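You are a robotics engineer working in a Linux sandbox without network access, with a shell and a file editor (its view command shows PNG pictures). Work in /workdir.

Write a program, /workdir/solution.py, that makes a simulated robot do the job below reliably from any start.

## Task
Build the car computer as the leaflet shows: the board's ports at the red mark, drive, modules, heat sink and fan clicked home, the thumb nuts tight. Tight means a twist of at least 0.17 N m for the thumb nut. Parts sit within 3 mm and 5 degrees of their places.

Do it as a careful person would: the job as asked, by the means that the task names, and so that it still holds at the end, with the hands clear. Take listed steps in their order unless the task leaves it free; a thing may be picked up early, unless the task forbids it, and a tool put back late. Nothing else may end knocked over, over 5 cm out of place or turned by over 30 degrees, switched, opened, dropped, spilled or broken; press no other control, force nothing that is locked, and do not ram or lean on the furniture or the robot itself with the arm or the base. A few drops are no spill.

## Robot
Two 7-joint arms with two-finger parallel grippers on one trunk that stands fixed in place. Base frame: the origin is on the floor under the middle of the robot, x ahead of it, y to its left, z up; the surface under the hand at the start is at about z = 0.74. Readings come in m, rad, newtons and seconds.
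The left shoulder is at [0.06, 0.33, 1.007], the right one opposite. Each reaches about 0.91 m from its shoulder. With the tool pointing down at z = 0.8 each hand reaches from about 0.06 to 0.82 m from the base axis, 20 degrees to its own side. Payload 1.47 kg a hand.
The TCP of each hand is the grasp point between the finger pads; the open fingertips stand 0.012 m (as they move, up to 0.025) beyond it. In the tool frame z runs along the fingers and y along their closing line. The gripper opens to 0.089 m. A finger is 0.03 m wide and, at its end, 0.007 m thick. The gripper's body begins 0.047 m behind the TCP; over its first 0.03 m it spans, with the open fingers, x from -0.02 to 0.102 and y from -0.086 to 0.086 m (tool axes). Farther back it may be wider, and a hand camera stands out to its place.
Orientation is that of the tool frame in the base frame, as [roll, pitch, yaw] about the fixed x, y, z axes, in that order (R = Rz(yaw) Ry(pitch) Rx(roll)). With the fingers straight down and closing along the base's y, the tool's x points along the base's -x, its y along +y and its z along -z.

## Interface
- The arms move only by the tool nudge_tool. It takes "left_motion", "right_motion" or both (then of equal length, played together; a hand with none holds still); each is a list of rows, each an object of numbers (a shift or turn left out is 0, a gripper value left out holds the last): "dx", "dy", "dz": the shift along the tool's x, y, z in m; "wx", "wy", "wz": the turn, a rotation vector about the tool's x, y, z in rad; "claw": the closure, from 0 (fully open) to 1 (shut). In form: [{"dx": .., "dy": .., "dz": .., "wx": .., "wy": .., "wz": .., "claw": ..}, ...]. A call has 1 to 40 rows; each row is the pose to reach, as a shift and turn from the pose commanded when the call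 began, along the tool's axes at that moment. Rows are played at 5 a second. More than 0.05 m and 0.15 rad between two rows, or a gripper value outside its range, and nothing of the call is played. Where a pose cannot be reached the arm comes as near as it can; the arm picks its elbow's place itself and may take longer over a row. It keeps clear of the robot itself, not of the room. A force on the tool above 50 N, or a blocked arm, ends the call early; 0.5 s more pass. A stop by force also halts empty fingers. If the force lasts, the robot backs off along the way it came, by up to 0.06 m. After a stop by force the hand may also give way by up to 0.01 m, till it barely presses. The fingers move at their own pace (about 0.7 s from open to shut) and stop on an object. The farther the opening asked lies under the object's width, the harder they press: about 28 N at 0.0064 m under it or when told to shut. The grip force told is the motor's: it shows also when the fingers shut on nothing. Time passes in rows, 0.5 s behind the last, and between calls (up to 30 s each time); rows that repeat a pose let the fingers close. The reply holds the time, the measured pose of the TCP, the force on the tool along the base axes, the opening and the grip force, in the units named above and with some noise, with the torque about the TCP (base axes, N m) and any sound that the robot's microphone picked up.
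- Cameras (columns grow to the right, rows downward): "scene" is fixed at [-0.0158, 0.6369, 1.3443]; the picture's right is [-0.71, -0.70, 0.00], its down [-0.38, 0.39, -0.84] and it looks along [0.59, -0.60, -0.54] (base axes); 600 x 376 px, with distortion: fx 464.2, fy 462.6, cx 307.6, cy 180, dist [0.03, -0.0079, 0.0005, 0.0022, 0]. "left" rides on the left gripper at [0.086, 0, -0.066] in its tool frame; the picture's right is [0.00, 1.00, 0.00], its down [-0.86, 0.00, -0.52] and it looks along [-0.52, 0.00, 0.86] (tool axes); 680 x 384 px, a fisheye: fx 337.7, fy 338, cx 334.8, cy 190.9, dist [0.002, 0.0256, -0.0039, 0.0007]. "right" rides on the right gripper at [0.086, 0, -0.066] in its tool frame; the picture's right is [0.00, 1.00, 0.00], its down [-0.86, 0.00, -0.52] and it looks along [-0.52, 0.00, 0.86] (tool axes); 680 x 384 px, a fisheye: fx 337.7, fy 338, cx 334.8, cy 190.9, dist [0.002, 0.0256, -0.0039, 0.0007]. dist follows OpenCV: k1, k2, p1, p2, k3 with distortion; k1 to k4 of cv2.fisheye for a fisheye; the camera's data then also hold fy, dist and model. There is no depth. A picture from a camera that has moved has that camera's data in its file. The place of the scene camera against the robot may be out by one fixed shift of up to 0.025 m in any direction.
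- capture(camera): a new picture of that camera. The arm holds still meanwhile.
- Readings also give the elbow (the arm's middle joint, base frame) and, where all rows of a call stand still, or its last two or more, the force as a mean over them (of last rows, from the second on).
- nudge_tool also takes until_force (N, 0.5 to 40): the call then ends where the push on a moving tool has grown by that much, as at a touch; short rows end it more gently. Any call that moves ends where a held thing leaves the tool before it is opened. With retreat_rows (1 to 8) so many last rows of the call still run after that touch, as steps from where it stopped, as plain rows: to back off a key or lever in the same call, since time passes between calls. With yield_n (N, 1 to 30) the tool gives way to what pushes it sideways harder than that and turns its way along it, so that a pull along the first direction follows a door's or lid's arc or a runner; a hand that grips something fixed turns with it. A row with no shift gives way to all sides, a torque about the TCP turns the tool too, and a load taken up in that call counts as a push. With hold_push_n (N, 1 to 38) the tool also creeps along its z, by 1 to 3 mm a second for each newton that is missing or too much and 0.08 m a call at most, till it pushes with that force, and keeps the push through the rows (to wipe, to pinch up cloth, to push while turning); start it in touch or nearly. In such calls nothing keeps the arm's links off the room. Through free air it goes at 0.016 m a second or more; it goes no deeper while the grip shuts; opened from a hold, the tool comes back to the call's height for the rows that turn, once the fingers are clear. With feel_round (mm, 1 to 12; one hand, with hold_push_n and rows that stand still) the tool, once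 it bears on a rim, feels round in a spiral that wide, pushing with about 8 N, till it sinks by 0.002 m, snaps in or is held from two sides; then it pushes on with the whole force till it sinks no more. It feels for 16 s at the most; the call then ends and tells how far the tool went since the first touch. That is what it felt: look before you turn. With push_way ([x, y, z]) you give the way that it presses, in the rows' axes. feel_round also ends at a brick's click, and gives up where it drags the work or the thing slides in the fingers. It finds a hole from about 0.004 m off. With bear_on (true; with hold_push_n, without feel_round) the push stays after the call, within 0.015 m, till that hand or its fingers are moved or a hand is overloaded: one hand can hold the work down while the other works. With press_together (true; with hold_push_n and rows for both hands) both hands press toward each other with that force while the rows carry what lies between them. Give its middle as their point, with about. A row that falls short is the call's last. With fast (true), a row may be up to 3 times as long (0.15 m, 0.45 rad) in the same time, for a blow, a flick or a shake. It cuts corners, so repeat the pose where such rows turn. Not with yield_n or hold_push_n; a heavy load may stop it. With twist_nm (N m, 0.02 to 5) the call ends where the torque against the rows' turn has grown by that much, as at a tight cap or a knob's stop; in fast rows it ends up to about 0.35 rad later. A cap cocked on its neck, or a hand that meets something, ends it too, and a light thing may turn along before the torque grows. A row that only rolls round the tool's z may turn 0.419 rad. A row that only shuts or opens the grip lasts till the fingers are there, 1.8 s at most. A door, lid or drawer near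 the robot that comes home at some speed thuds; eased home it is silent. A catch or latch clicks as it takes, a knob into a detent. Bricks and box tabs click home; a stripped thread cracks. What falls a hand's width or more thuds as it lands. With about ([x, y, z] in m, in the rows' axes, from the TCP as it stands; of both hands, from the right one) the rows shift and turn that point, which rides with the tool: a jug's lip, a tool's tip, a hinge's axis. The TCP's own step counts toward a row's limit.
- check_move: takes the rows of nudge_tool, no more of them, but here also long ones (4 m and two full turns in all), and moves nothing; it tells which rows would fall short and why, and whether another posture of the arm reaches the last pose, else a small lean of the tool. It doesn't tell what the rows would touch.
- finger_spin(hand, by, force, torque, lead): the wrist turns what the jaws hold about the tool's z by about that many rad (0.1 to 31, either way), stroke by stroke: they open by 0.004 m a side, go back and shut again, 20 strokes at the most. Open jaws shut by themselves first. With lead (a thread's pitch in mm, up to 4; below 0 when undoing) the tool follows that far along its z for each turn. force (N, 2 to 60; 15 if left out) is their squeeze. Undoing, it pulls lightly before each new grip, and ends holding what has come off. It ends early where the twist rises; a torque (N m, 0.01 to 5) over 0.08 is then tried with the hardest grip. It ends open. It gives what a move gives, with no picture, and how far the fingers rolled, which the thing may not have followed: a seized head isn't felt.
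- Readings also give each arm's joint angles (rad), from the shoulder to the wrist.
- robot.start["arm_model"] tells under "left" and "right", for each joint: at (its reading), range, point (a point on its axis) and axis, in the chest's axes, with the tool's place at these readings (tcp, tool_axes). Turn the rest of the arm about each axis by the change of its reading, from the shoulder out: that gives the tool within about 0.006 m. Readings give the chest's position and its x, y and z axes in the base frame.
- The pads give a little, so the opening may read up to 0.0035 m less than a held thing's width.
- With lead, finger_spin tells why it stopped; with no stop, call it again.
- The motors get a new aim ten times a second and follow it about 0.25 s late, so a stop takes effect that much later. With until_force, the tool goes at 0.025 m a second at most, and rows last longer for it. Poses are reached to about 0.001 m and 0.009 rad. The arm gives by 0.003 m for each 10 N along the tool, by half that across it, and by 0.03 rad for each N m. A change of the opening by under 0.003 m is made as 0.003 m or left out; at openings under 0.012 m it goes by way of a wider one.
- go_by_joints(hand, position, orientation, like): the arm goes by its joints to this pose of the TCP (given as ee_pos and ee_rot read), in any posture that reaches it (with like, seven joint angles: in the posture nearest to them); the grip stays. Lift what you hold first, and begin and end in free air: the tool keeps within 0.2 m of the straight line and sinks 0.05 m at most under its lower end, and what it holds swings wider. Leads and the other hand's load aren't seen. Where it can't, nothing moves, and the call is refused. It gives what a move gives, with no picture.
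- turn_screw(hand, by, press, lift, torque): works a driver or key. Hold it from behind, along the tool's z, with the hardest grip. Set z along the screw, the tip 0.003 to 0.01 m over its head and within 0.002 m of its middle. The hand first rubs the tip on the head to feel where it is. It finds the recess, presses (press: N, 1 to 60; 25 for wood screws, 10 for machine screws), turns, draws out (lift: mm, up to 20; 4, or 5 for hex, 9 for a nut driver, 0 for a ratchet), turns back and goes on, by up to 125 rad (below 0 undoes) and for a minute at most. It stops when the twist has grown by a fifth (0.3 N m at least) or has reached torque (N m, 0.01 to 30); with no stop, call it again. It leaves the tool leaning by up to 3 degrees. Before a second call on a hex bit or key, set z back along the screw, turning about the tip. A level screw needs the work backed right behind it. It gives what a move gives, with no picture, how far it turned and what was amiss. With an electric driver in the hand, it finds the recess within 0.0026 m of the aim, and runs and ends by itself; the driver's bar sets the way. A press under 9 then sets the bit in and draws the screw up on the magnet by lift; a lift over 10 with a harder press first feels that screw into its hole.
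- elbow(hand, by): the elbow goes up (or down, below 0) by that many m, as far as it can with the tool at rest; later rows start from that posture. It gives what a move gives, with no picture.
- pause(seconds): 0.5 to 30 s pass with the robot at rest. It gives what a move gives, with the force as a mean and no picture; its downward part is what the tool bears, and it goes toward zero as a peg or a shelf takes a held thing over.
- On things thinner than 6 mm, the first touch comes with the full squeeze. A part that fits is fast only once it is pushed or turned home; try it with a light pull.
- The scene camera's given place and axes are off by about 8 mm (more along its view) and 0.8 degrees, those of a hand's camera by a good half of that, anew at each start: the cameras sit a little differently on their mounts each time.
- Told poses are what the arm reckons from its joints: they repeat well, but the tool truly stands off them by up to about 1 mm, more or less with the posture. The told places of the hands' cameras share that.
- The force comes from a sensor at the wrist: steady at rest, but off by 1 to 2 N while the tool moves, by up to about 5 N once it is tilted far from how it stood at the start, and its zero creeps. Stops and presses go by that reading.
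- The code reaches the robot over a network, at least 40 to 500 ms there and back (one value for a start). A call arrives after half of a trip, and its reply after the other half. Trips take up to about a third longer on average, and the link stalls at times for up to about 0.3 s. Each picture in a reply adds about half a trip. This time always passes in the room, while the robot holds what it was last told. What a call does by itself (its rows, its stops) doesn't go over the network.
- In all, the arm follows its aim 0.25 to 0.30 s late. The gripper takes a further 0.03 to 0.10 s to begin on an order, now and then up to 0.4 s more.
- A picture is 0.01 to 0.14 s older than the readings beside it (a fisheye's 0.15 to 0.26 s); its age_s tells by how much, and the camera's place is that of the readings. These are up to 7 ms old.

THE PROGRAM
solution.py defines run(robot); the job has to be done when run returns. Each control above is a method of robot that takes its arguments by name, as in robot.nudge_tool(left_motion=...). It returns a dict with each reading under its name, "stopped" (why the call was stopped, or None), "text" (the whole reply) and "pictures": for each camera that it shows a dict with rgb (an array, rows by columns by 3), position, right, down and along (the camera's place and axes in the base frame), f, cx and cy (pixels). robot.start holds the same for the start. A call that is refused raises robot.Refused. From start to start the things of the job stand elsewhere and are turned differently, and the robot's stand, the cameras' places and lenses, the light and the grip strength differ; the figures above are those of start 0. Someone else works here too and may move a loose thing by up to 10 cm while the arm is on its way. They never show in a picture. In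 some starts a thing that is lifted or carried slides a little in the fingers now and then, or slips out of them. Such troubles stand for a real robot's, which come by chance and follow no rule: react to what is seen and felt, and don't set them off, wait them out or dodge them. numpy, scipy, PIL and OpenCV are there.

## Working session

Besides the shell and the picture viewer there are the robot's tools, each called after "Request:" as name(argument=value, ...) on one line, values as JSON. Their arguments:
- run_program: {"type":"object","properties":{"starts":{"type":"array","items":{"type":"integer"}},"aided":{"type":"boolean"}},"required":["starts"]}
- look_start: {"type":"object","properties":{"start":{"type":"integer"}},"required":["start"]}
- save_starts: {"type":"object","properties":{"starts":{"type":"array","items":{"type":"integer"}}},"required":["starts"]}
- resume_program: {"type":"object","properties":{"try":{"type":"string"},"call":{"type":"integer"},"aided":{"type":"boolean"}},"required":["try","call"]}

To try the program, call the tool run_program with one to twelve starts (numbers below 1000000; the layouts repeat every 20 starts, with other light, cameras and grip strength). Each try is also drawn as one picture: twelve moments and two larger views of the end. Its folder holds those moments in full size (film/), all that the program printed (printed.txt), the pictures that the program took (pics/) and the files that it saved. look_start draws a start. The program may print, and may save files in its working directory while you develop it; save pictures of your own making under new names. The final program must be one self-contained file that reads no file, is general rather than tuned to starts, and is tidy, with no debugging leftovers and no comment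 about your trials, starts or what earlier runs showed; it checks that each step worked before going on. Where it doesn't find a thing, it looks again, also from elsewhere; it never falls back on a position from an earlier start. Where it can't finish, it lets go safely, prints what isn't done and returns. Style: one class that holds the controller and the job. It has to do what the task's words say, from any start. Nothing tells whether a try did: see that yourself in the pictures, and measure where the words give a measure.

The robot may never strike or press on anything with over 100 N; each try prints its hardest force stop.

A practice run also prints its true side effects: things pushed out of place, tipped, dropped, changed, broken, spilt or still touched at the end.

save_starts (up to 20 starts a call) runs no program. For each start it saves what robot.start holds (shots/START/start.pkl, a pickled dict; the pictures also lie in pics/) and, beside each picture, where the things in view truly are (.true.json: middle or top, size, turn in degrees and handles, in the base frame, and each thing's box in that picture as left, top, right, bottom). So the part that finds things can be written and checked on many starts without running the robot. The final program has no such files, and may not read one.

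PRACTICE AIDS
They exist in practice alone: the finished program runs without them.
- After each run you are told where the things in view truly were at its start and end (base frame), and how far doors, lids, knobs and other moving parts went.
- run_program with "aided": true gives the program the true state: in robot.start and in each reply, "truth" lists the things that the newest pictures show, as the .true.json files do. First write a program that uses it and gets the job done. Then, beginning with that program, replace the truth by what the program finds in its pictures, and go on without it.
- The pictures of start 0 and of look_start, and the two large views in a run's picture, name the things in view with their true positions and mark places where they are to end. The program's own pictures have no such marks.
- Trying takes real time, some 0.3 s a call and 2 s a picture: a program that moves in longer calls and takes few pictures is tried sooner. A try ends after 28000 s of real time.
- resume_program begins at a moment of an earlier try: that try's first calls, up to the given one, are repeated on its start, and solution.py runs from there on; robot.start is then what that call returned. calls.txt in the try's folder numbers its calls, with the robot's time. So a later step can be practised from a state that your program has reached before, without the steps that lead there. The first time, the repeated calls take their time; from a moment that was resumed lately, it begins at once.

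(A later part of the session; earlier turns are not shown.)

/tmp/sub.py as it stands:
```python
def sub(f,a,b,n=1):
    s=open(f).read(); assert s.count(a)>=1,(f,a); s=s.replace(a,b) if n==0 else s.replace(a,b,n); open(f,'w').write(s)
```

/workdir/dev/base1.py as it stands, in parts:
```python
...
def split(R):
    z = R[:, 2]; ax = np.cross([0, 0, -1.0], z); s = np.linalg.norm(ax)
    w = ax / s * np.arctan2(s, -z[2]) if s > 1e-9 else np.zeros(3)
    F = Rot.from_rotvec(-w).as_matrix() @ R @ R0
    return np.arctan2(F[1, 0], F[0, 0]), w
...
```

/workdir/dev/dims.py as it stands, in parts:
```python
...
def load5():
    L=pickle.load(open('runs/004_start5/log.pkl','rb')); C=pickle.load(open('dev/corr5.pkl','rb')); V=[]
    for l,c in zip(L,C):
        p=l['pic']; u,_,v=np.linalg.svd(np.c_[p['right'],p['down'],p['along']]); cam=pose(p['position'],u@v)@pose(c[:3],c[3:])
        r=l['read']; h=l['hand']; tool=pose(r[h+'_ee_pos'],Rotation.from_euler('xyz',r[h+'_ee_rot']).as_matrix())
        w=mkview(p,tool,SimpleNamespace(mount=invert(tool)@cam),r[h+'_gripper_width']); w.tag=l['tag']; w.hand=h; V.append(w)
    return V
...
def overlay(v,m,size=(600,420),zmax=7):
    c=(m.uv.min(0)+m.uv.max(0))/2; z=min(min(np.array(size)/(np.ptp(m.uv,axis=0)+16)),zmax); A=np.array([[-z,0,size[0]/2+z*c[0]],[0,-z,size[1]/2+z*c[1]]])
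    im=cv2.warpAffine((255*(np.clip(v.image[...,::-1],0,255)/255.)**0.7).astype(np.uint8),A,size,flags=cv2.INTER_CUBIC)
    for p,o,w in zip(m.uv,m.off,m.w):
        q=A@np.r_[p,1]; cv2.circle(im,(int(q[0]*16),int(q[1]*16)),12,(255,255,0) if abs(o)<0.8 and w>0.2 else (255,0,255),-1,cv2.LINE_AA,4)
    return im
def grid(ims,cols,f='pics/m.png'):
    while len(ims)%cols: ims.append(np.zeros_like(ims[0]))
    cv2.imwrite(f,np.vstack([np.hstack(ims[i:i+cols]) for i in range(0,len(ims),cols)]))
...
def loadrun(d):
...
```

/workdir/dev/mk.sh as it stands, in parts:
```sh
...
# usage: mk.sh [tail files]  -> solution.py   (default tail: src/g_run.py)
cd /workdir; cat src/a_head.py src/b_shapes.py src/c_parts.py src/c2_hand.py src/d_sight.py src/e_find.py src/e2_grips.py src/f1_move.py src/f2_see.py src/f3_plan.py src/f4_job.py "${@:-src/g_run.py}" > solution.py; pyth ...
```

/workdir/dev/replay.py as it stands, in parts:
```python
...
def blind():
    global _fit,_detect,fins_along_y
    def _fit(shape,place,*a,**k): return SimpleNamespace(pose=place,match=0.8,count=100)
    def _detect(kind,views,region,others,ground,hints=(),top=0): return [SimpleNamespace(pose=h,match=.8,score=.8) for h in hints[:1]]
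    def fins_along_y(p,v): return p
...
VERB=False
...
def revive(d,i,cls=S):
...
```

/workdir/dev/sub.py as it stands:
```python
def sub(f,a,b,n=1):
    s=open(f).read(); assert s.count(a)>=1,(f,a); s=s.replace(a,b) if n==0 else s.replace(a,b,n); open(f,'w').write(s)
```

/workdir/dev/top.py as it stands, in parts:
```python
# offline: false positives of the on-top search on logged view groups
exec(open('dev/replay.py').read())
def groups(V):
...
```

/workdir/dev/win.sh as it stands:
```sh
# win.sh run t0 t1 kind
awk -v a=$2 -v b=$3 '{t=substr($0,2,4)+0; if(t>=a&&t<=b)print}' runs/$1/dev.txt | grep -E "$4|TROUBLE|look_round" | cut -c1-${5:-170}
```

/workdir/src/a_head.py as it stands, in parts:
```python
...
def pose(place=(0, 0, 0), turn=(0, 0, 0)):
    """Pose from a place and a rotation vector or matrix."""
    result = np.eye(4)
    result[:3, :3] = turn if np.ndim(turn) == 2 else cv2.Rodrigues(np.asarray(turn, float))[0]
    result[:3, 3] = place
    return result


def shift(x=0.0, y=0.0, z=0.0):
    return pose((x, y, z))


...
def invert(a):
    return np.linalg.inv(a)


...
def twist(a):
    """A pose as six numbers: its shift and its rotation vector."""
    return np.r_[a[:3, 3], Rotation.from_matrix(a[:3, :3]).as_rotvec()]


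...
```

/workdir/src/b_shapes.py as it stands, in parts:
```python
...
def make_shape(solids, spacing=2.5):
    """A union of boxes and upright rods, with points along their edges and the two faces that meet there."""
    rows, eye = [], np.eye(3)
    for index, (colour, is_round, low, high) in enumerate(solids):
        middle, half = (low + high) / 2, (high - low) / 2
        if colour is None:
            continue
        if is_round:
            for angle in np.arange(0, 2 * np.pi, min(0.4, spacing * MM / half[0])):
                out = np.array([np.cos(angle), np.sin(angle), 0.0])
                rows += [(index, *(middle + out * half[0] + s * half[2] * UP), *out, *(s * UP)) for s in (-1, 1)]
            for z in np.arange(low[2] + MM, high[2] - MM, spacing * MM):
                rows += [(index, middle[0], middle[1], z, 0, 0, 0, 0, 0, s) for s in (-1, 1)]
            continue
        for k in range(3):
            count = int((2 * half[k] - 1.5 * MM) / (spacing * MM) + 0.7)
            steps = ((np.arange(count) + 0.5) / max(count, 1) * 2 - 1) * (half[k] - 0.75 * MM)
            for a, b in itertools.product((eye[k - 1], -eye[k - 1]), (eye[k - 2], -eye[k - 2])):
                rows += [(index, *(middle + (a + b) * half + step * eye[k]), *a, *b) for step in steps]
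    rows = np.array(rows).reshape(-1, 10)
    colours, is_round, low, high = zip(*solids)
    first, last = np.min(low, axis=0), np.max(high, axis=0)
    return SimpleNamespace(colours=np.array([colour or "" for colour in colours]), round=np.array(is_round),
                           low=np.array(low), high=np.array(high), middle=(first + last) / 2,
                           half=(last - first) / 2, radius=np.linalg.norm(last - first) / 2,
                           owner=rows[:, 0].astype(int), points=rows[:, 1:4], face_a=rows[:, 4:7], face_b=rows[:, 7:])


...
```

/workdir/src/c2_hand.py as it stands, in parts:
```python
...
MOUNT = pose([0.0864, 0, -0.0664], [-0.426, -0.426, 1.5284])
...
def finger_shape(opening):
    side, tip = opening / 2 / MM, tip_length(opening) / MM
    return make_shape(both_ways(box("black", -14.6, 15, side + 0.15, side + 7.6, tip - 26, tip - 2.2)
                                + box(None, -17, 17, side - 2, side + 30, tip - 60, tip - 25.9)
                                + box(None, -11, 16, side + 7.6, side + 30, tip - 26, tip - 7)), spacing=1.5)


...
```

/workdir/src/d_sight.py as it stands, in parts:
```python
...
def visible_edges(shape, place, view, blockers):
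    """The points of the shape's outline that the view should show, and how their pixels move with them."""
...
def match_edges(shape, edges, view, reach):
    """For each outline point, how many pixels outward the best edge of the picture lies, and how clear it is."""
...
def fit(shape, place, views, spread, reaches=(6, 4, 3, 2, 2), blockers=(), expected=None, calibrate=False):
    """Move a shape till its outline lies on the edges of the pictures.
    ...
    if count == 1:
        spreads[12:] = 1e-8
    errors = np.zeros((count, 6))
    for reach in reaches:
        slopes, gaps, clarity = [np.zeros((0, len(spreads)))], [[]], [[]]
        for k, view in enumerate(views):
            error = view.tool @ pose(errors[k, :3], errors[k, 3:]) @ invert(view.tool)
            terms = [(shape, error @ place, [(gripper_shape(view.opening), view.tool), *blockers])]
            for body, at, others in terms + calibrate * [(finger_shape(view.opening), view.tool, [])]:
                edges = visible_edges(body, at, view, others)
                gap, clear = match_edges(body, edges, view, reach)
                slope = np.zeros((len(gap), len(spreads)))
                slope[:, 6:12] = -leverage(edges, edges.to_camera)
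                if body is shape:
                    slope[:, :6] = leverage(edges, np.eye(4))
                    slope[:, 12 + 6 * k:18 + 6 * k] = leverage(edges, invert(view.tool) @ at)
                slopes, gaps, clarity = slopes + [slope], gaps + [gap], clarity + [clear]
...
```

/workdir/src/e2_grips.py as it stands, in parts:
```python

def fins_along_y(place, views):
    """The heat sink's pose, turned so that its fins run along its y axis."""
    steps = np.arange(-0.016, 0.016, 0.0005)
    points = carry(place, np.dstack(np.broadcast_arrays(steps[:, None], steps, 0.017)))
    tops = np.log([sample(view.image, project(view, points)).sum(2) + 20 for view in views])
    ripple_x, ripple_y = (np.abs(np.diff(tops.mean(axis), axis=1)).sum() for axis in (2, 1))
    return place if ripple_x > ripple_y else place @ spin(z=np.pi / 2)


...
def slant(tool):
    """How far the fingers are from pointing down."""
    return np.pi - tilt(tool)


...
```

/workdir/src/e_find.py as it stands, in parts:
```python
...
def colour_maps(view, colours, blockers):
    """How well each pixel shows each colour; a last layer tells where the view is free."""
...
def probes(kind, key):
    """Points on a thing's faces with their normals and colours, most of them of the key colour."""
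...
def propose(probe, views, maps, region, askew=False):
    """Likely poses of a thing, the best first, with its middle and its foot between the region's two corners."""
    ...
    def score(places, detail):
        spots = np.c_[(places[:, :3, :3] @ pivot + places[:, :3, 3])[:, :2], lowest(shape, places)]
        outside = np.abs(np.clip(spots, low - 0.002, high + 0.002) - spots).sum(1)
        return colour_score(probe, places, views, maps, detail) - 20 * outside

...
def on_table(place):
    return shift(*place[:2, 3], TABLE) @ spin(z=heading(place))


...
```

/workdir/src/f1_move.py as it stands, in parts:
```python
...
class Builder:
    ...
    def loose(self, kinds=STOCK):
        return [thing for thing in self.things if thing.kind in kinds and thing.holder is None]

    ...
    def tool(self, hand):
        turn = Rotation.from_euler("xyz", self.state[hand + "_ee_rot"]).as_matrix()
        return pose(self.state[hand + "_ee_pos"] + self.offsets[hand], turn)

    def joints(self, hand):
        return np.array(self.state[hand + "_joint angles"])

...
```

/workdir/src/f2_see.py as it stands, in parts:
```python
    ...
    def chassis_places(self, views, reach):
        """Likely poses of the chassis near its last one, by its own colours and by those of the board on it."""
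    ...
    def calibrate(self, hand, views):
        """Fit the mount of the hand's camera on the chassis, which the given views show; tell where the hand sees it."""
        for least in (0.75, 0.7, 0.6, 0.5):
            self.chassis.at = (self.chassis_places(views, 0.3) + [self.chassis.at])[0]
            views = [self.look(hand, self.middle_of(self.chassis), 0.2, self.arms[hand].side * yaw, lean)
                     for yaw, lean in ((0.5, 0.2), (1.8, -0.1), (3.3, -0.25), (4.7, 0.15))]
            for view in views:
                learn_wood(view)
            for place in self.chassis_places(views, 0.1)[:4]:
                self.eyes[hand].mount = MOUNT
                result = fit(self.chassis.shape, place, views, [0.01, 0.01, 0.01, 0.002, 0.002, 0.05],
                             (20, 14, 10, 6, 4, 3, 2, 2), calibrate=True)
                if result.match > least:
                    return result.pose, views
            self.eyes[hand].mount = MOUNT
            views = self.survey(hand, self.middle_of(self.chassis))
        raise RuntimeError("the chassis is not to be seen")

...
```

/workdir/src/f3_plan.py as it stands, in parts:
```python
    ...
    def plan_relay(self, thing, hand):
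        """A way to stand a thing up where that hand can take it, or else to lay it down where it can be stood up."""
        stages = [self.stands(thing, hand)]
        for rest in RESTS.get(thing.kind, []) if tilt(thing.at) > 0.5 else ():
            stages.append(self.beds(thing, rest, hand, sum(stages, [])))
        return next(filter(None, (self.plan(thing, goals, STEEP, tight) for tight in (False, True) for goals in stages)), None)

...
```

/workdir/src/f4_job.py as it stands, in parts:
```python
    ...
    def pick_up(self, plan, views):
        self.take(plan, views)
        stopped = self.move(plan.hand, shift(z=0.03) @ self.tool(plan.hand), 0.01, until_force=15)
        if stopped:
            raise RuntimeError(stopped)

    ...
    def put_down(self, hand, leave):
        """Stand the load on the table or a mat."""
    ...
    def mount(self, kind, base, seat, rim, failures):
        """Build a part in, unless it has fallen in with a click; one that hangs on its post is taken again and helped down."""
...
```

View /workdir/pics/m.png

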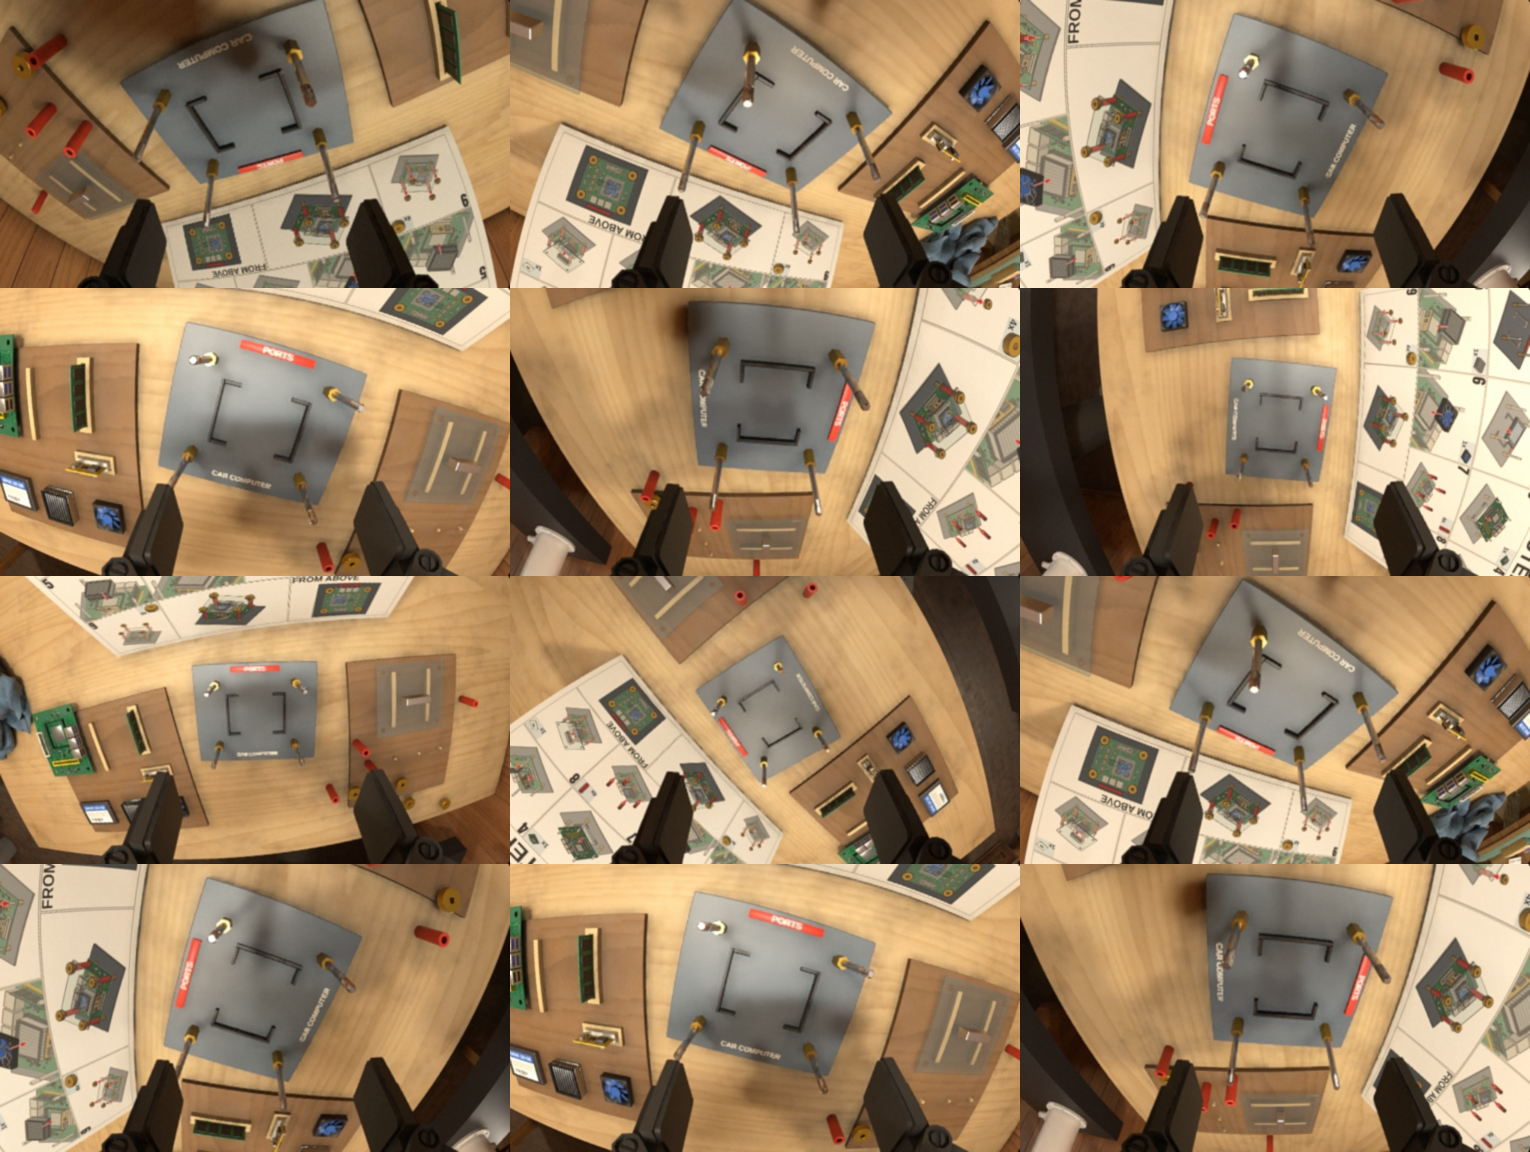

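```bash
cd /workdir; grep -n "MOUNT\|VIEW_SPREAD" src/a_head.py src/c2_hand.py | head; cat src/c2_hand.py; cat > /tmp/c.py <<'E'
exec(open('dev/dims.py').read())
V,eyes=loadrun('runs/023_start88')
def tw(a): t=twist(a); return np.r_[t[:3]*1e3,np.degrees(t[3:])]
P=V[25].meta['things'][1][1]
for idx in (range(9,13),range(16,20)):
  vs=[V[i] for i in idx]
  for reaches in ((20,14,10,6,4,3,2,2),(20,20,14,14,10,10,6,6,4,3,2,2),(30,20,14,10,6,4,3,2,2)):
    eyes['left'].mount=MOUNT.copy()
    r=fit(SHAPES['chassis'],P,vs,[0.01,0.01,0.01,0.002,0.002,0.05],reaches,calibrate=True)
    print(reaches,'%.2f'%r.match,r.pose[:3,3]*1e3,tw(invert(MOUNT)@eyes['left'].mount))
    r=fit(SHAPES['chassis'],r.pose,vs,[0.01,0.01,0.01,0.002,0.002,0.05],reaches,calibrate=True)
    print('   again %.2f'%r.match,r.pose[:3,3]*1e3,tw(invert(MOUNT)@eyes['left'].mount))
ims=[]
for m in (MOUNT,V[25].meta['mount']):
    eyes['left'].mount=m; v=V[16]
    e=visible_edges(finger_shape(v.opening),v.tool,v,[]); e.off,e.w=match_edges(finger_shape(v.opening),e,v,3); e.uv=e.pixels
    ims.append(overlay(v,e,(1400,450)))
grid(ims,1)
E
python3 /tmp/c.py
```

```text
src/c2_hand.py:5:MOUNT = pose([0.0864, 0, -0.0664], [-0.426, -0.426, 1.5284])
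src/c2_hand.py:6:MOUNT_SPREAD = np.array([0.005, 0.005, 0.010, 0.008, 0.008, 0.008])
src/c2_hand.py:7:VIEW_SPREAD = np.array([0.0003, 0.0003, 0.0003, 0.0013, 0.0013, 0.0013])


# ---------------------------------------------------------------- the gripper, in the tool's frame

MOUNT = pose([0.0864, 0, -0.0664], [-0.426, -0.426, 1.5284])
MOUNT_SPREAD = np.array([0.005, 0.005, 0.010, 0.008, 0.008, 0.008])
VIEW_SPREAD = np.array([0.0003, 0.0003, 0.0003, 0.0013, 0.0013, 0.0013])


@functools.lru_cache(maxsize=64)
def finger_shape(opening):
    side, tip = opening / 2 / MM, tip_length(opening) / MM
    return make_shape(both_ways(box("black", -14.6, 15, side + 0.15, side + 7.6, tip - 26, tip - 2.2)
                                + box(None, -17, 17, side - 2, side + 30, tip - 60, tip - 25.9)
                                + box(None, -11, 16, side + 7.6, side + 30, tip - 26, tip - 7)), spacing=1.5)


@functools.lru_cache(maxsize=64)
def gripper_shape(opening):
    """What hides the view of the hand's own camera."""
    side, tip = opening / 2 / MM, tip_length(opening) / MM
    return make_shape(both_ways(box(None, -17, 17, side - 0.3, side + 9, tip - 42, tip + 1)
                                + box(None, -11, 11, side + 2, side + 16, tip - 50, tip - 4)
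                                + box(None, -14, 14, side - 6, side + 46, tip - 90, tip - 38)))


@functools.lru_cache(maxsize=64)
def hull_shape(opening):
    """The room that the gripper and the wrist take up."""
    side, tip = opening / 2 / MM, tip_length(opening) / MM
    finger = box("black", -15, 15, side, side + 7.6, tip - 40, tip)
    for out, behind in ((13, 8), (22, 30), (33, 42), (46, 52)):
        finger += box("black", -10, 10, side + 7, side + out, tip - behind - 36, tip - behind)
    return make_shape(both_ways(finger) + box("black", -22, 27, -54, 54, -75, -47) + box("black", -54, 39, -54, 54, -150, -70)
                      + box("black", 27, 106, -17, 17, -100, -53) + rod("black", 0, 0, 50, -290, -150), spacing=4)
(20, 14, 10, 6, 4, 3, 2, 2) 0.87 [641.71  77.4  739.91] [-8.69 -1.23 -5.26  0.13 -0.29  0.07]
   again 0.87 [641.71  77.39 739.91] [-8.67 -1.24 -5.26  0.14 -0.29  0.07]
(20, 20, 14, 14, 10, 10, 6, 6, 4, 3, 2, 2) 0.87 [641.71  77.4  739.91] [-8.68 -1.24 -5.26  0.13 -0.29  0.07]
   again 0.87 [641.71  77.38 739.91] [-8.67 -1.24 -5.26  0.13 -0.29  0.07]
(30, 20, 14, 10, 6, 4, 3, 2, 2) 0.87 [641.71  77.4  739.9 ] [-8.67 -1.24 -5.26  0.13 -0.29  0.07]
   again 0.87 [641.71  77.38 739.91] [-8.69 -1.24 -5.25  0.13 -0.29  0.07]
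(20, 14, 10, 6, 4, 3, 2, 2) 0.87 [641.58  77.53 739.91] [-8.65 -1.21 -5.29  0.15 -0.3   0.08]
   again 0.87 [641.56  77.51 739.93] [-8.66 -1.22 -5.28  0.15 -0.29  0.08]
(20, 20, 14, 14, 10, 10, 6, 6, 4, 3, 2, 2) 0.87 [641.57  77.52 739.93] [-8.65 -1.22 -5.28  0.15 -0.29  0.08]
   again 0.87 [641.57  77.51 739.92] [-8.66 -1.21 -5.29  0.15 -0.29  0.08]
(30, 20, 14, 10, 6, 4, 3, 2, 2) 0.87 [641.57  77.52 739.92] [-8.65 -1.21 -5.28  0.15 -0.29  0.08]
   again 0.87 [641.56  77.51 739.93] [-8.66 -1.22 -5.28  0.15 -0.29  0.08]
```

View /workdir/pics/m.png

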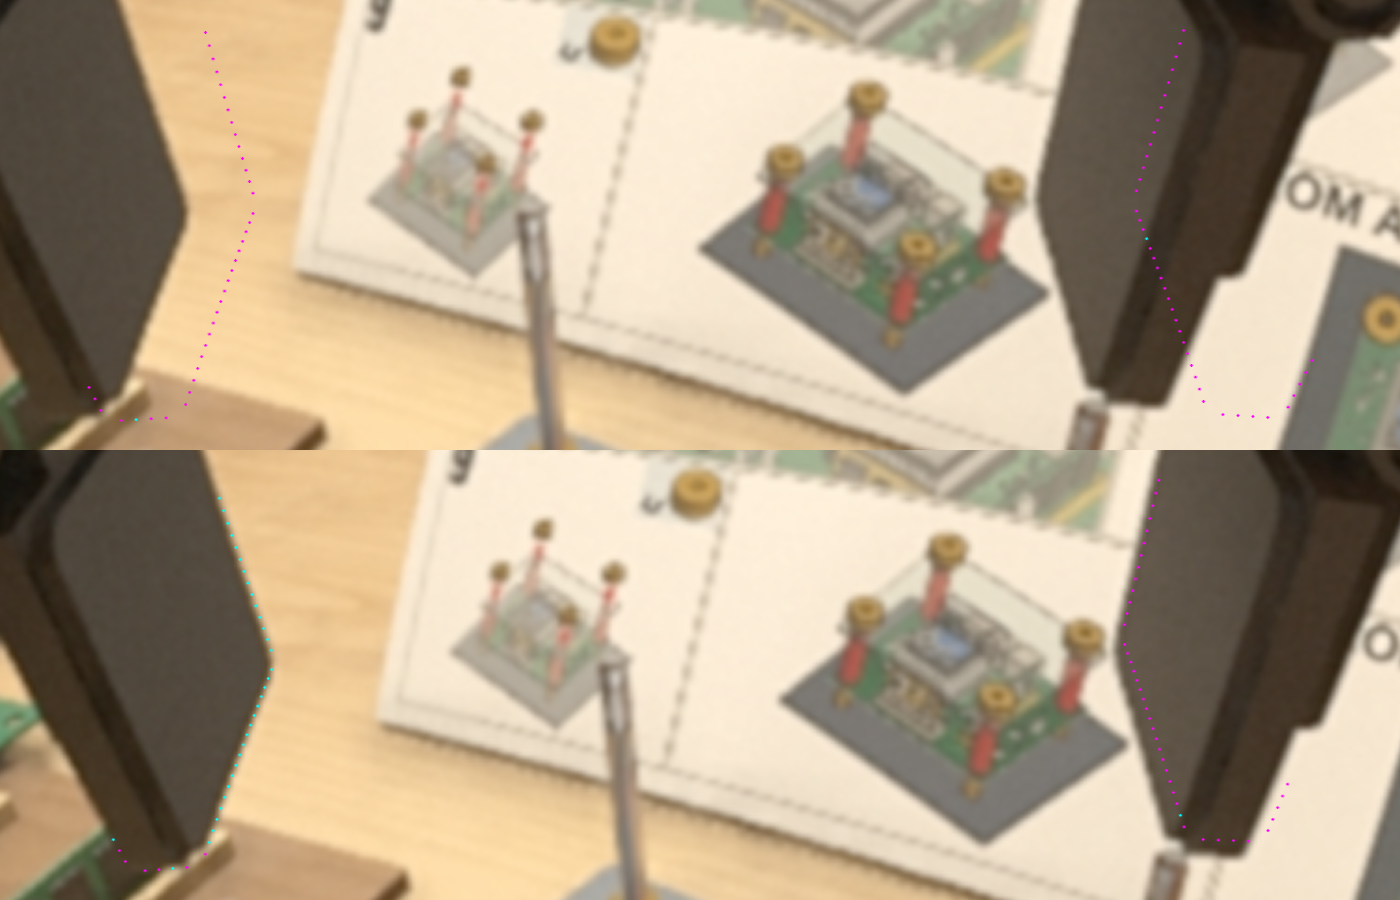

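```bash
cd /workdir; grep -h calib runs/023*/dev.txt runs/019*/dev.txt runs/014*/dev.txt | python3 -c "
import sys,re,numpy as np
R=[[float(x) for x in re.findall(r'\[([^\]]*)\]',l)[2].split()] for l in sys.stdin]
R=np.array(R); print(len(R),R.mean(0).round(1),R.std(0).round(1),np.abs(R).max(0))"
cat > dev/caltest.py <<'E'
exec(open('dev/dims.py').read())
import glob
def tw(a): t=twist(a); return np.r_[t[:3]*1e3,np.degrees(t[3:])]
src=open('src/d_sight.py').read()
ns=dict(globals()); 
def variant(a,b):
    assert a in src
    g=dict(globals()); exec(src.replace(a,b),g); return g
GA=variant('calibrate * [(finger','calibrate * [(finger'); GB=variant('calibrate * [(finger','calibrate * (reach<=12) * [(finger')
rng=np.random.default_rng(int(sys.argv[1])); score={}
for d in sorted(glob.glob('runs/023*')+glob.glob('runs/019*'))[int(sys.argv[1])::2]:
    V,eyes=loadrun(d); L=pickle.load(open(d+'/log.pkl','rb'))
    for hand,idx in (('right',range(2,6)),('left',range(9,13))):
        vs=[V[i] for i in idx]
        if any(v.hand!=hand for v in vs): print('skip',d); continue
        true=L['eyes'][hand].mount if 'start88' not in d or hand=='right' else MOUNT@pose(np.array([-8.67,-1.24,-5.26])*MM,np.radians([.13,-.29,.07]))
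        known=V[18].meta['things'][1][1]
        for k in range(2):
            e=rng.normal(size=6)*np.r_[5.5e-3,5.5e-3,8e-3,.01,.01,.01]; M=true@invert(pose(e[:3],e[3:]))
            eyes[hand].mount=M
            probe=probes('chassis',KEY_COLOUR['chassis']); maps=[colour_maps(v,probe.colours,[]) for v in vs]
            places=[on_table(p) for p in propose(probe,vs,maps,np.array([[*(known[:2,3]-0.1),TABLE],[*(known[:2,3]+0.1),TABLE]]))]
            out=[]
            for name,G,reaches in (('A',GA,(20,14,10,6,4,3,2,2)),('B',GB,(20,20,14,14,12,10,6,4,3,2,2)),('C',GA,(30,30,20,20,14,10,6,4,3,2,2))):
                G['MOUNT']=M; eyes[hand].mount=M; t=time.time()
                r=G['fit'](SHAPES['chassis'],places[0],vs,[0.01,0.01,0.01,0.002,0.002,0.05],reaches,calibrate=True)
                err=np.abs(tw(invert(true)@eyes[hand].mount)[:3]).max(); out.append('%s %.2f %.1f'%(name,r.match,err)); score.setdefault(name,[]).append(err<0.6)
            print(d[5:],hand,(e[:3]*1e3).round(),tw(invert(known)@places[0])[[0,1,5]].round(),' | '.join(out),'%.1fs'%(time.time()-t),flush=True)
    del V
print({k:(sum(v),len(v)) for k,v in score.items()})
E
(OMP_NUM_THREADS=1 python3 dev/caltest.py 0 > /tmp/ct0 2>&1 &) ; OMP_NUM_THREADS=1 timeout 560 python3 dev/caltest.py 1 > /tmp/ct1 2>&1; sleep 5; cat /tmp/ct0 /tmp/ct1 | grep -vE 'A 0.[89]. 0.[0-5] \| B 0.[89]. 0.[0-5] \| C 0.[89]. 0.[0-5]'; wc -l /tmp/ct0 /tmp/ct1
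```

```text
70 [ 0.3  0.8 -0.5 -0.1  0.1 -0.2] [2.6 2.7 5.8 0.3 0.3 0.3] [ 6.   6.  12.3  0.9  0.8  1.1]
019_start60 left [-13.  -1. -10.] [ 1.  2. 10.] A 0.76 2.2 | B 0.89 0.0 | C 0.89 0.0 0.7s
019_start64 left [7. 4. 2.] [-1.  9. -2.] A 0.73 0.6 | B 0.85 0.0 | C 0.85 0.0 1.1s
019_start68 right [10.  7.  3.] [  7. -11.  -2.] A 0.54 6.1 | B 0.63 18.5 | C 0.85 0.0 1.0s
019_start68 right [-7.  2.  3.] [ 4. 10.  1.] A 0.68 0.8 | B 0.67 11.8 | C 0.85 0.0 1.1s
019_start68 left [9. 7. 5.] [ 5. 12. -0.] A 0.69 0.7 | B 0.78 0.2 | C 0.88 0.0 1.0s
019_start65 right [-15. -10.  -1.] [  5. -17.   1.] A 0.41 12.1 | B 0.47 13.6 | C 0.61 14.8 0.9s
019_start65 right [12. -6. -3.] [11. 15.  2.] A 0.31 13.6 | B 0.30 20.6 | C 0.64 9.9 1.0s
skip runs/019_start75
Traceback (most recent call last):
  File "/workdir/dev/caltest.py", line 14, in <module>
    vs=[V[i] for i in idx]
        ~^^^
IndexError: list index out of range
  16 /tmp/ct0
  22 /tmp/ct1
  38 total
```

```bash
cd /workdir; python3 - <<'E'
exec(open('dev/sub.py').read())
sub('src/f2_see.py','''        for least in (0.75, 0.7, 0.6, 0.5):
''','''        for least in (0.8, 0.75, 0.65, 0.5):
''')
sub('src/f2_see.py','''            for place in self.chassis_places(views, 0.1)[:4]:
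                self.eyes[hand].mount = MOUNT
                result = fit(self.chassis.shape, place, views, [0.01, 0.01, 0.01, 0.002, 0.002, 0.05],
                             (20, 14, 10, 6, 4, 3, 2, 2), calibrate=True)
                if result.match > least:
                    return result.pose, views
            self.eyes[hand].mount = MOUNT
''','''            match, place, mount = fit_mount(self.chassis.shape, self.chassis_places(views, 0.1)[:3], views)
            self.eyes[hand].mount = mount if match > least else MOUNT
            if match > least:
                return place, views
''')
sub('src/d_sight.py','''def fins_along_y(''','''def fit_mount(shape, places, views):
    """Fit a camera's mount on a shape on the table, from several guesses; give the best match, the pose and the mount."""
    eye, best = views[0].eye, (0, None, MOUNT)
    for place, aside in itertools.product(places, np.array([(0, 0), (7, 0), (-7, 0), (0, 7), (0, -7)]) * MM):
        if best[0] < 0.8:
            eye.mount = MOUNT @ shift(*aside)
            result = fit(shape, place, views, [0.01, 0.01, 0.01, 0.002, 0.002, 0.05],
                         (30, 30, 20, 20, 14, 10, 6, 4, 3, 2, 2), calibrate=True)
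            best = (result.match, result.pose, eye.mount) if result.match > best[0] else best
    return best


def fins_along_y(''')
s=open('dev/caltest.py').read()
a=s.index("            for name,G,reaches"); b=s.index("            print(d[5:]")
s=s[:a]+'''            MOUNT0=MOUNT; MOUNT=M; t=time.time(); m,_,mt=fit_mount(SHAPES['chassis'],places[:3],vs); MOUNT=MOUNT0
            err=np.abs(tw(invert(true)@mt)[:3]).max(); out.append('D %.2f %.1f'%(m,err)); score.setdefault('D',[]).append(err<0.6)
'''+s[b:]
s=s.replace("    V,eyes=loadrun(d); L","    V,eyes=loadrun(d)\n    if len(V)<20: continue\n    L").replace("range(2):","range(3):")
open('dev/caltest.py','w').write(s)
E
(OMP_NUM_THREADS=1 python3 dev/caltest.py 0 > /tmp/ct0 2>&1 &) ; OMP_NUM_THREADS=1 timeout 560 python3 dev/caltest.py 1 > /tmp/ct1 2>&1; sleep 20; cat /tmp/ct0 /tmp/ct1 | grep -vE 'D 0.(8[2-9]|9.) 0.[0-3] [01]\.'; wc -l /tmp/ct0 /tmp/ct1
```

```text
  39 /tmp/ct0
  22 /tmp/ct1
  61 totalTraceback (most recent call last):
  File "<stdin>", line 17, in <module>
  File "<string>", line 2, in sub
AssertionError: ('src/d_sight.py', 'def fins_along_y(')
grep: (standard input): binary file matches
```

```bash
cd /workdir; bash dev/win.sh 023_start86 1200 1330 "." 200 | head -40; grep -n "def legs" -A22 src/a_head.py;  grep -n "def posture" -A32 src/a_head.py
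```

```text
[1226]     ! 651 finger_spin fingers rolled: 3.194 | strokes: 4 | stopped: the twist at the wrist rose to the torque asked for
[1228]   confirm v92 0.90/54 [ 0.3  0.1  0.2 -0.2  0.3  0. ] <[-1  0  0] t0/0> seat <[-1  0  0] t0/0>
[1228] ===== nut try 0 call 654
[1228] inspect nut v 93
[1243]   find nut 0.64(0.71)[ 573 -292  751]<[0 1 0] t46/47> | rest []
[1243] take nut right c1.1 w25 d8 slant 12/34 open 39/39 v95
[1270]   last 0.75/48 [-0.3  0.1 -0.9  0.   0.  -0. ] <[0 1 0] t46/47> w 24.4
[1272] put [ 494.4 -164.7  740. ] t0
[1273] TROUBLE  go_by_joints was refused: it found no way there; nothing moved
[1275] look_round [ 571.6 -307.6  870. ] v 96
[1296]   chassis [628.8  85.3 739.7] 113.8 <[-1  0] y-0 t0/0>
[1296] ===== nut try 1 call 691
[1296] put [ 572.8 -286.6  746.1] t46
[1310]   load 0.72/0.74/46  [ 0.  -0.1  0.2  0.  -0.2  0. ] <[0 1 1] t46/47>
[1315] inspect nut v 100
[1330]   find nut 0.68(0.79)[ 574 -292  751]<[0 1 0] t46/46> | rest []
[1330] take nut right c1.2 w25 d8 slant 12/34 open 39/39 v102
147:def legs(arm, first, last):
148-    """The postures that split a move by the joints so that the tool stays near the straight line of each leg."""
149-    places = np.array([forward(arm, joints)[0][:3, 3] for joints in np.linspace(first, last, 9)])
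150-    bulge = np.abs(places - np.linspace(places[0], places[-1], 9)) / [0.12, 0.12, 0.03]
151-    return np.linspace(first, last, 2 + int(np.sqrt(bulge.max())))[1:]
152-
153-
154-def rightmost(arm, joints):
155-    """How far to the right the arm reaches, with the housing that stands out from its elbow."""
156-    _, points, axes = forward(arm, joints)
157-    return min(points[:, 1].min() - 0.06, points[3, 1] - 0.118 * abs(axes[3, 1]))
158-
159-
160-def raised(arm, tool, height):
161-    """The pose lifted to at least that height, and drawn in as far as the arm's reach demands."""
162-    tool = shift(z=max(height - tool[2, 3], 0)) @ tool
163-    inward = unit((arm.shoulder - tool[:3, 3]) * [1, 1, 0])
164-    return shift(*(inward * 1.1 * max(0.004 - spare_reach(arm, tool), 0))) @ tool
165-
166-
167-# ---------------------------------------------------------------- cameras
168-
169-def to_pixels(view, points):
121:def posture(arm, tool):
122-    """Joint angles for a pose with the elbow up and room to the joints' limits and to the arm's own column, or None."""
123-    if spare_reach(arm, tool) < 0.002:
124-        return None
125-    way = bearing(arm, carry(tool, -0.247 * UP))
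126-    lean = np.arcsin(tool[:2, 2] @ [np.cos(way), np.sin(way)])
127-    joints = np.array([-arm.side * way, 0.3, 0.0, 1.8, 0.0, 1.04 - lean, wrist_roll(arm, tool)])
128-    ease = np.array([0.0, 0.0, 1.0, 0.0, 0.5, 0.0, 0.0])
129-    low, high = arm.limits[:, 0] + 0.12, arm.limits[:, 1] - 0.12
130-    weight = np.array([300, 300, 300, 100, 100, 100])
131-    for _ in range(40):
132-        now, points, axes = forward(arm, joints)
133-        miss = np.r_[tool[:3, 3] - now[:3, 3], twist(tool @ invert(now))[3:]]
134-        slope = np.r_[np.cross(axes, now[:3, 3] - points).T, axes.T] * weight[:, None]
135-        excess = np.clip(joints, low, high) - joints
136-        stiff = 100.0 * (excess != 0)
137-        step = np.linalg.solve(slope.T @ slope + np.diag(ease + stiff + 0.3),
138-                               slope.T @ (miss * weight) - ease * joints + stiff * excess)
139-        joints = joints + step * min(1.0, 0.4 / (np.abs(step).max() + 1e-9))
140-        if np.abs(step).max() < 2e-3:
141-            break
142-    reached = np.abs(miss[:3]).max() < 0.001 and np.abs(miss[3:]).max() < 0.005
143-    off_column = np.linalg.norm((points[5] - arm.shoulder)[:2]) > 0.158
144-    return joints if reached and off_column and np.abs(excess).max() < 0.04 and abs(joints[2]) < 0.9 else None
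145-
146-
147-def legs(arm, first, last):
148-    """The postures that split a move by the joints so that the tool stays near the straight line of each leg."""
149-    places = np.array([forward(arm, joints)[0][:3, 3] for joints in np.linspace(first, last, 9)])
150-    bulge = np.abs(places - np.linspace(places[0], places[-1], 9)) / [0.12, 0.12, 0.03]
151-    return np.linspace(first, last, 2 + int(np.sqrt(bulge.max())))[1:]
152-
153-
```

```bash
cd /workdir; pkill -f caltest; cat dev/sub.py; grep -n "def fins_along_y" src/*.py; tail -5 src/d_sight.py; head -8 src/e_find.py; tail -3 src/e_find.py
```

```text
def sub(f,a,b,n=1):
    s=open(f).read(); assert s.count(a)>=1,(f,a); s=s.replace(a,b) if n==0 else s.replace(a,b,n); open(f,'w').write(s)
src/e2_grips.py:3:def fins_along_y(place, views):
        place, errors = place @ pose(step[:3], step[3:6]), errors + step[12:].reshape(count, 6)
        if calibrate:
            eye.mount = eye.mount @ pose(step[6:9], step[9:12])
    doubt = (np.sqrt(np.diag(np.linalg.inv(firmness))) * spreads)[:6]
    return SimpleNamespace(pose=place, match=agree.sum() / (len(agree) + 5), count=len(agree), doubt=doubt)


# ---------------------------------------------------------------- finding things by their colours

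# A colour is a set of bounds: weights on lightness, redness and blueness against the table's wood, and the least sum.
COOL, WARM, PALE, DEEP, LIGHT, DARK = (0, -1, 1), (0, 1, -1), (0, 1, 1), (0, -1, -1), (0.5, 0, 0), (-0.5, 0, 0)
COLOURS = dict(
    red=[((0, 1, 0.5), 0.33)], green=[(DEEP, 0.18), (COOL, 0.1)], yellow=[(DEEP, 0.2), (WARM, 0.3)],
        rise = np.convolve(profile, [1] * 4 + [0] + [-1] * 4, "same") * (along > first) * (along < last)
        corner.append(middle[axis] + along[rise.argmax()])
    return corner
```

```bash
cd /workdir; cat >> src/d_sight.py <<'E'


def fit_mount(shape, places, views):
    """Fit a camera's mount on a shape on the table, from several guesses; give the best match, the pose and the mount."""
    eye, best = views[0].eye, (0, None, MOUNT)
    for place, aside in itertools.product(places, np.array([(0, 0), (7, 0), (-7, 0), (0, 7), (0, -7)]) * MM):
        if best[0] < 0.8:
            eye.mount = MOUNT @ shift(*aside)
            result = fit(shape, place, views, [0.01, 0.01, 0.01, 0.002, 0.002, 0.05],
                         (30, 30, 20, 20, 14, 10, 6, 4, 3, 2, 2), calibrate=True)
            best = (result.match, result.pose, eye.mount) if result.match > best[0] else best
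    return best
E
python3 - <<'E'
s=open('dev/caltest.py').read()
a=s.index("            for name,G,reaches"); b=s.index("            print(d[5:]")
s=s[:a]+'''            MOUNT0=MOUNT; MOUNT=M; t=time.time(); m,_,mt=fit_mount(SHAPES['chassis'],places[:3],vs); MOUNT=MOUNT0
            err=np.abs(tw(invert(true)@mt)[:3]).max(); out.append('D %.2f %.1f'%(m,err)); score.setdefault('D',[]).append(err<0.6)
'''+s[b:]
s=s.replace("    V,eyes=loadrun(d); L","    V,eyes=loadrun(d)\n    if len(V)<20: continue\n    L").replace("range(2):","range(3):")
open('dev/caltest.py','w').write(s)
E
(OMP_NUM_THREADS=1 python3 dev/caltest.py 0 > /tmp/ct0 2>&1 &) ; OMP_NUM_THREADS=1 timeout 560 python3 dev/caltest.py 1 > /tmp/ct1 2>&1; sleep 20; cat /tmp/ct0 /tmp/ct1 | grep -avE 'D 0.(8[2-9]|9.) 0.[0-3] [01]\.'; wc -l /tmp/ct0 /tmp/ct1
```

```text
019_start60 right [-13.  -1. -10.] [-14. -11.  -1.] D 0.85 0.0 2.8s
019_start64 left [9. 7. 5.] [-10.  -8.   1.] D 0.85 0.1 2.0s
023_start81 left [ -7.  -6. -14.] [-18.  14.   2.] D 0.90 0.1 3.0s
023_start84 left [15.  6. -6.] [13.  1. -1.] D 0.87 0.0 2.0s
{'D': (np.int64(72), 72)}
019_start62 left [-15. -10.  -1.] [-15.  -9.   3.] D 0.86 0.0 3.1s
019_start72 right [  8.  -8. -20.] [-17. -17.  -1.] D 0.58 1.8 13.8s
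{'D': (np.int64(65), 66)}
  73 /tmp/ct0
  67 /tmp/ct1
 140 total
```

```bash
cd /workdir; cat > /tmp/r.py <<'E'
exec(open('dev/replay.py').read())
L=pickle.load(open('runs/023_start86/log.pkl','rb'))
for i in (95,96,99):
    v=L['views'][i]; print(i,v['tag'],v['call'],v['tool'][:3,3]*1e3,np.degrees(slant(v['tool'])))
s=revive('runs/023_start86',95); blind(); VERB=True
nut=[t for t in s.loose(['nut'])][0]
relay=s.plan_relay(nut,'right'); print(relay.leave.place[:3,3])
s.pick_up(relay,[]); print(s.tool('right'),s.joints('right'))
s.put_down('right',relay.leave)
E
python3 /tmp/r.py; sed -n 672,680p runs/023_start86/calls.txt
```

```text
95 take nut 671 [ 573.4 -316.7  815.7] 12.032454623015267
96 survey 685 [ 586.6 -173.7  928.6] 14.323984285123753
99 put 698 [ 572.1 -307.8  802.5] 11.803278321467124
[ 0.6 -0.1  0.7]
[   3] take nut right c0.0 w25 d11 slant 0/0 open 39/39 v0
   GO right sag 0 dev 1 [-0.1  0.3  0.   2.   0.3  0.9  1.4] [ 0.1  0.   0.   2.3  0.   0.8 -0. ] [ 573.4 -316.7  870. ] [ 497.1 -286.5  870. ]
[  11]   last 0.80/100 [-0.  0.  0.  0. -0. -0.]  w 25.0
[[ 1.   0.1 -0.   0.5]
 [ 0.1 -1.   0.  -0.3]
 [-0.  -0.  -1.   0.8]
 [ 0.   0.   0.   1. ]] [ 0.1  0.2  0.   2.4  0.   0.6 -0. ]
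[  12] put [ 569.4 -114.7  748. ] t0
   GO right sag 0 dev 12 [ 0.1  0.   0.   2.3  0.   0.8 -0. ] [0.4 0.4 0.  1.8 0.  0.9 0. ] [ 497.1 -286.5  870. ] [ 569.4 -114.7  870. ]
[  16]   load 0.80/0.80/100  [ 0.  0.  0.  0. -0.  0.] 
672 1266.5 s nudge_tool
673 1268.9 s nudge_tool
674 1270.1 s nudge_tool
675 1271.8 s nudge_tool
676 1273.0 s nudge_tool
677 1275.1 s nudge_tool
678 1276.7 s nudge_tool
679 1279.2 s go_by_joints
680 1281.7 s go_by_joints
```

```bash
cd /workdir; sed -i "s/nut=\[t for t in s.loose(\['nut'\])\]\[0\]/nut=min(s.loose(['nut']),key=lambda t:np.linalg.norm(s.middle_of(t)-[.573,-.292,.75]))/" /tmp/r.py; sed -i 's/^relay=/np.set_printoptions(precision=2); relay=/' /tmp/r.py; python3 /tmp/r.py;  bash dev/win.sh 023_start86 1330 1420 "." 200 | head -20
```

```text
95 take nut 671 [ 573.4 -316.7  815.7] 12.032454623015267
96 survey 685 [ 586.6 -173.7  928.6] 14.323984285123753
99 put 698 [ 572.1 -307.8  802.5] 11.803278321467124
[ 0.49 -0.14  0.74]
[   3] take nut right c1.1 w25 d8 slant 12/34 open 39/39 v0
   GO right sag 0 dev 0 [-0.09  0.27  0.04  2.    0.25  0.9   1.37] [-0.09  0.26  0.04  2.01  0.25  0.9   1.36] [ 573.4 -316.7  870. ] [ 572.71 -316.98  870.  ]
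[  11]   last 0.80/100 [0. 0. 0. 0. 0. 0.]  w 25.0
[[-0.   -1.    0.    0.57]
 [-0.98  0.    0.21 -0.31]
 [-0.21  0.   -0.98  0.8 ]
 [ 0.    0.    0.    1.  ]] [-0.09  0.39  0.07  2.06  0.27  0.72  1.34]
[  12] put [ 494.4  -139.66  740.02] t0
   GO right sag 11 dev 16 [-0.07  0.26  0.04  2.01  0.26  0.89  1.38] [ 0.11 -0.03  0.22  2.68 -0.41 -0.1   0.36] [ 572.75 -307.66  870.  ] [ 490.97 -141.25  870.22]
[  16]   load 0.80/0.80/100  [-0.  0.  0. -0. -0.  0.] 
[1330]   find nut 0.68(0.79)[ 574 -292  751]<[0 1 0] t46/46> | rest []
[1330] take nut right c1.2 w25 d8 slant 12/34 open 39/39 v102
[1357]   last 0.77/56 [ 0.5 -0.2 -0.2  0.   0.1  0. ] <[0 0 0] t46/46> w 24.0
[1358] put [ 494.4 -164.7  740. ] t0
[1367]   load 0.67/0.23/46  [-0.5  0.  -0.4  0.   0.  -0. ] <[0 1 1] t0/1>
[1372] inspect nut v 104
[1389]   find nut 0.79(0.87)[ 494 -165  748]<[-1  0  1] t0/0> | rest [0.08]
[1389] take nut left c0.7 w25 d11 slant 0/0 open 39/39 v106
[1412]   last 0.90/54 [ 0.5  0.4 -0.5 -0.   0.1  0. ] <[-1  0  1] t0/0> w 24.4
```

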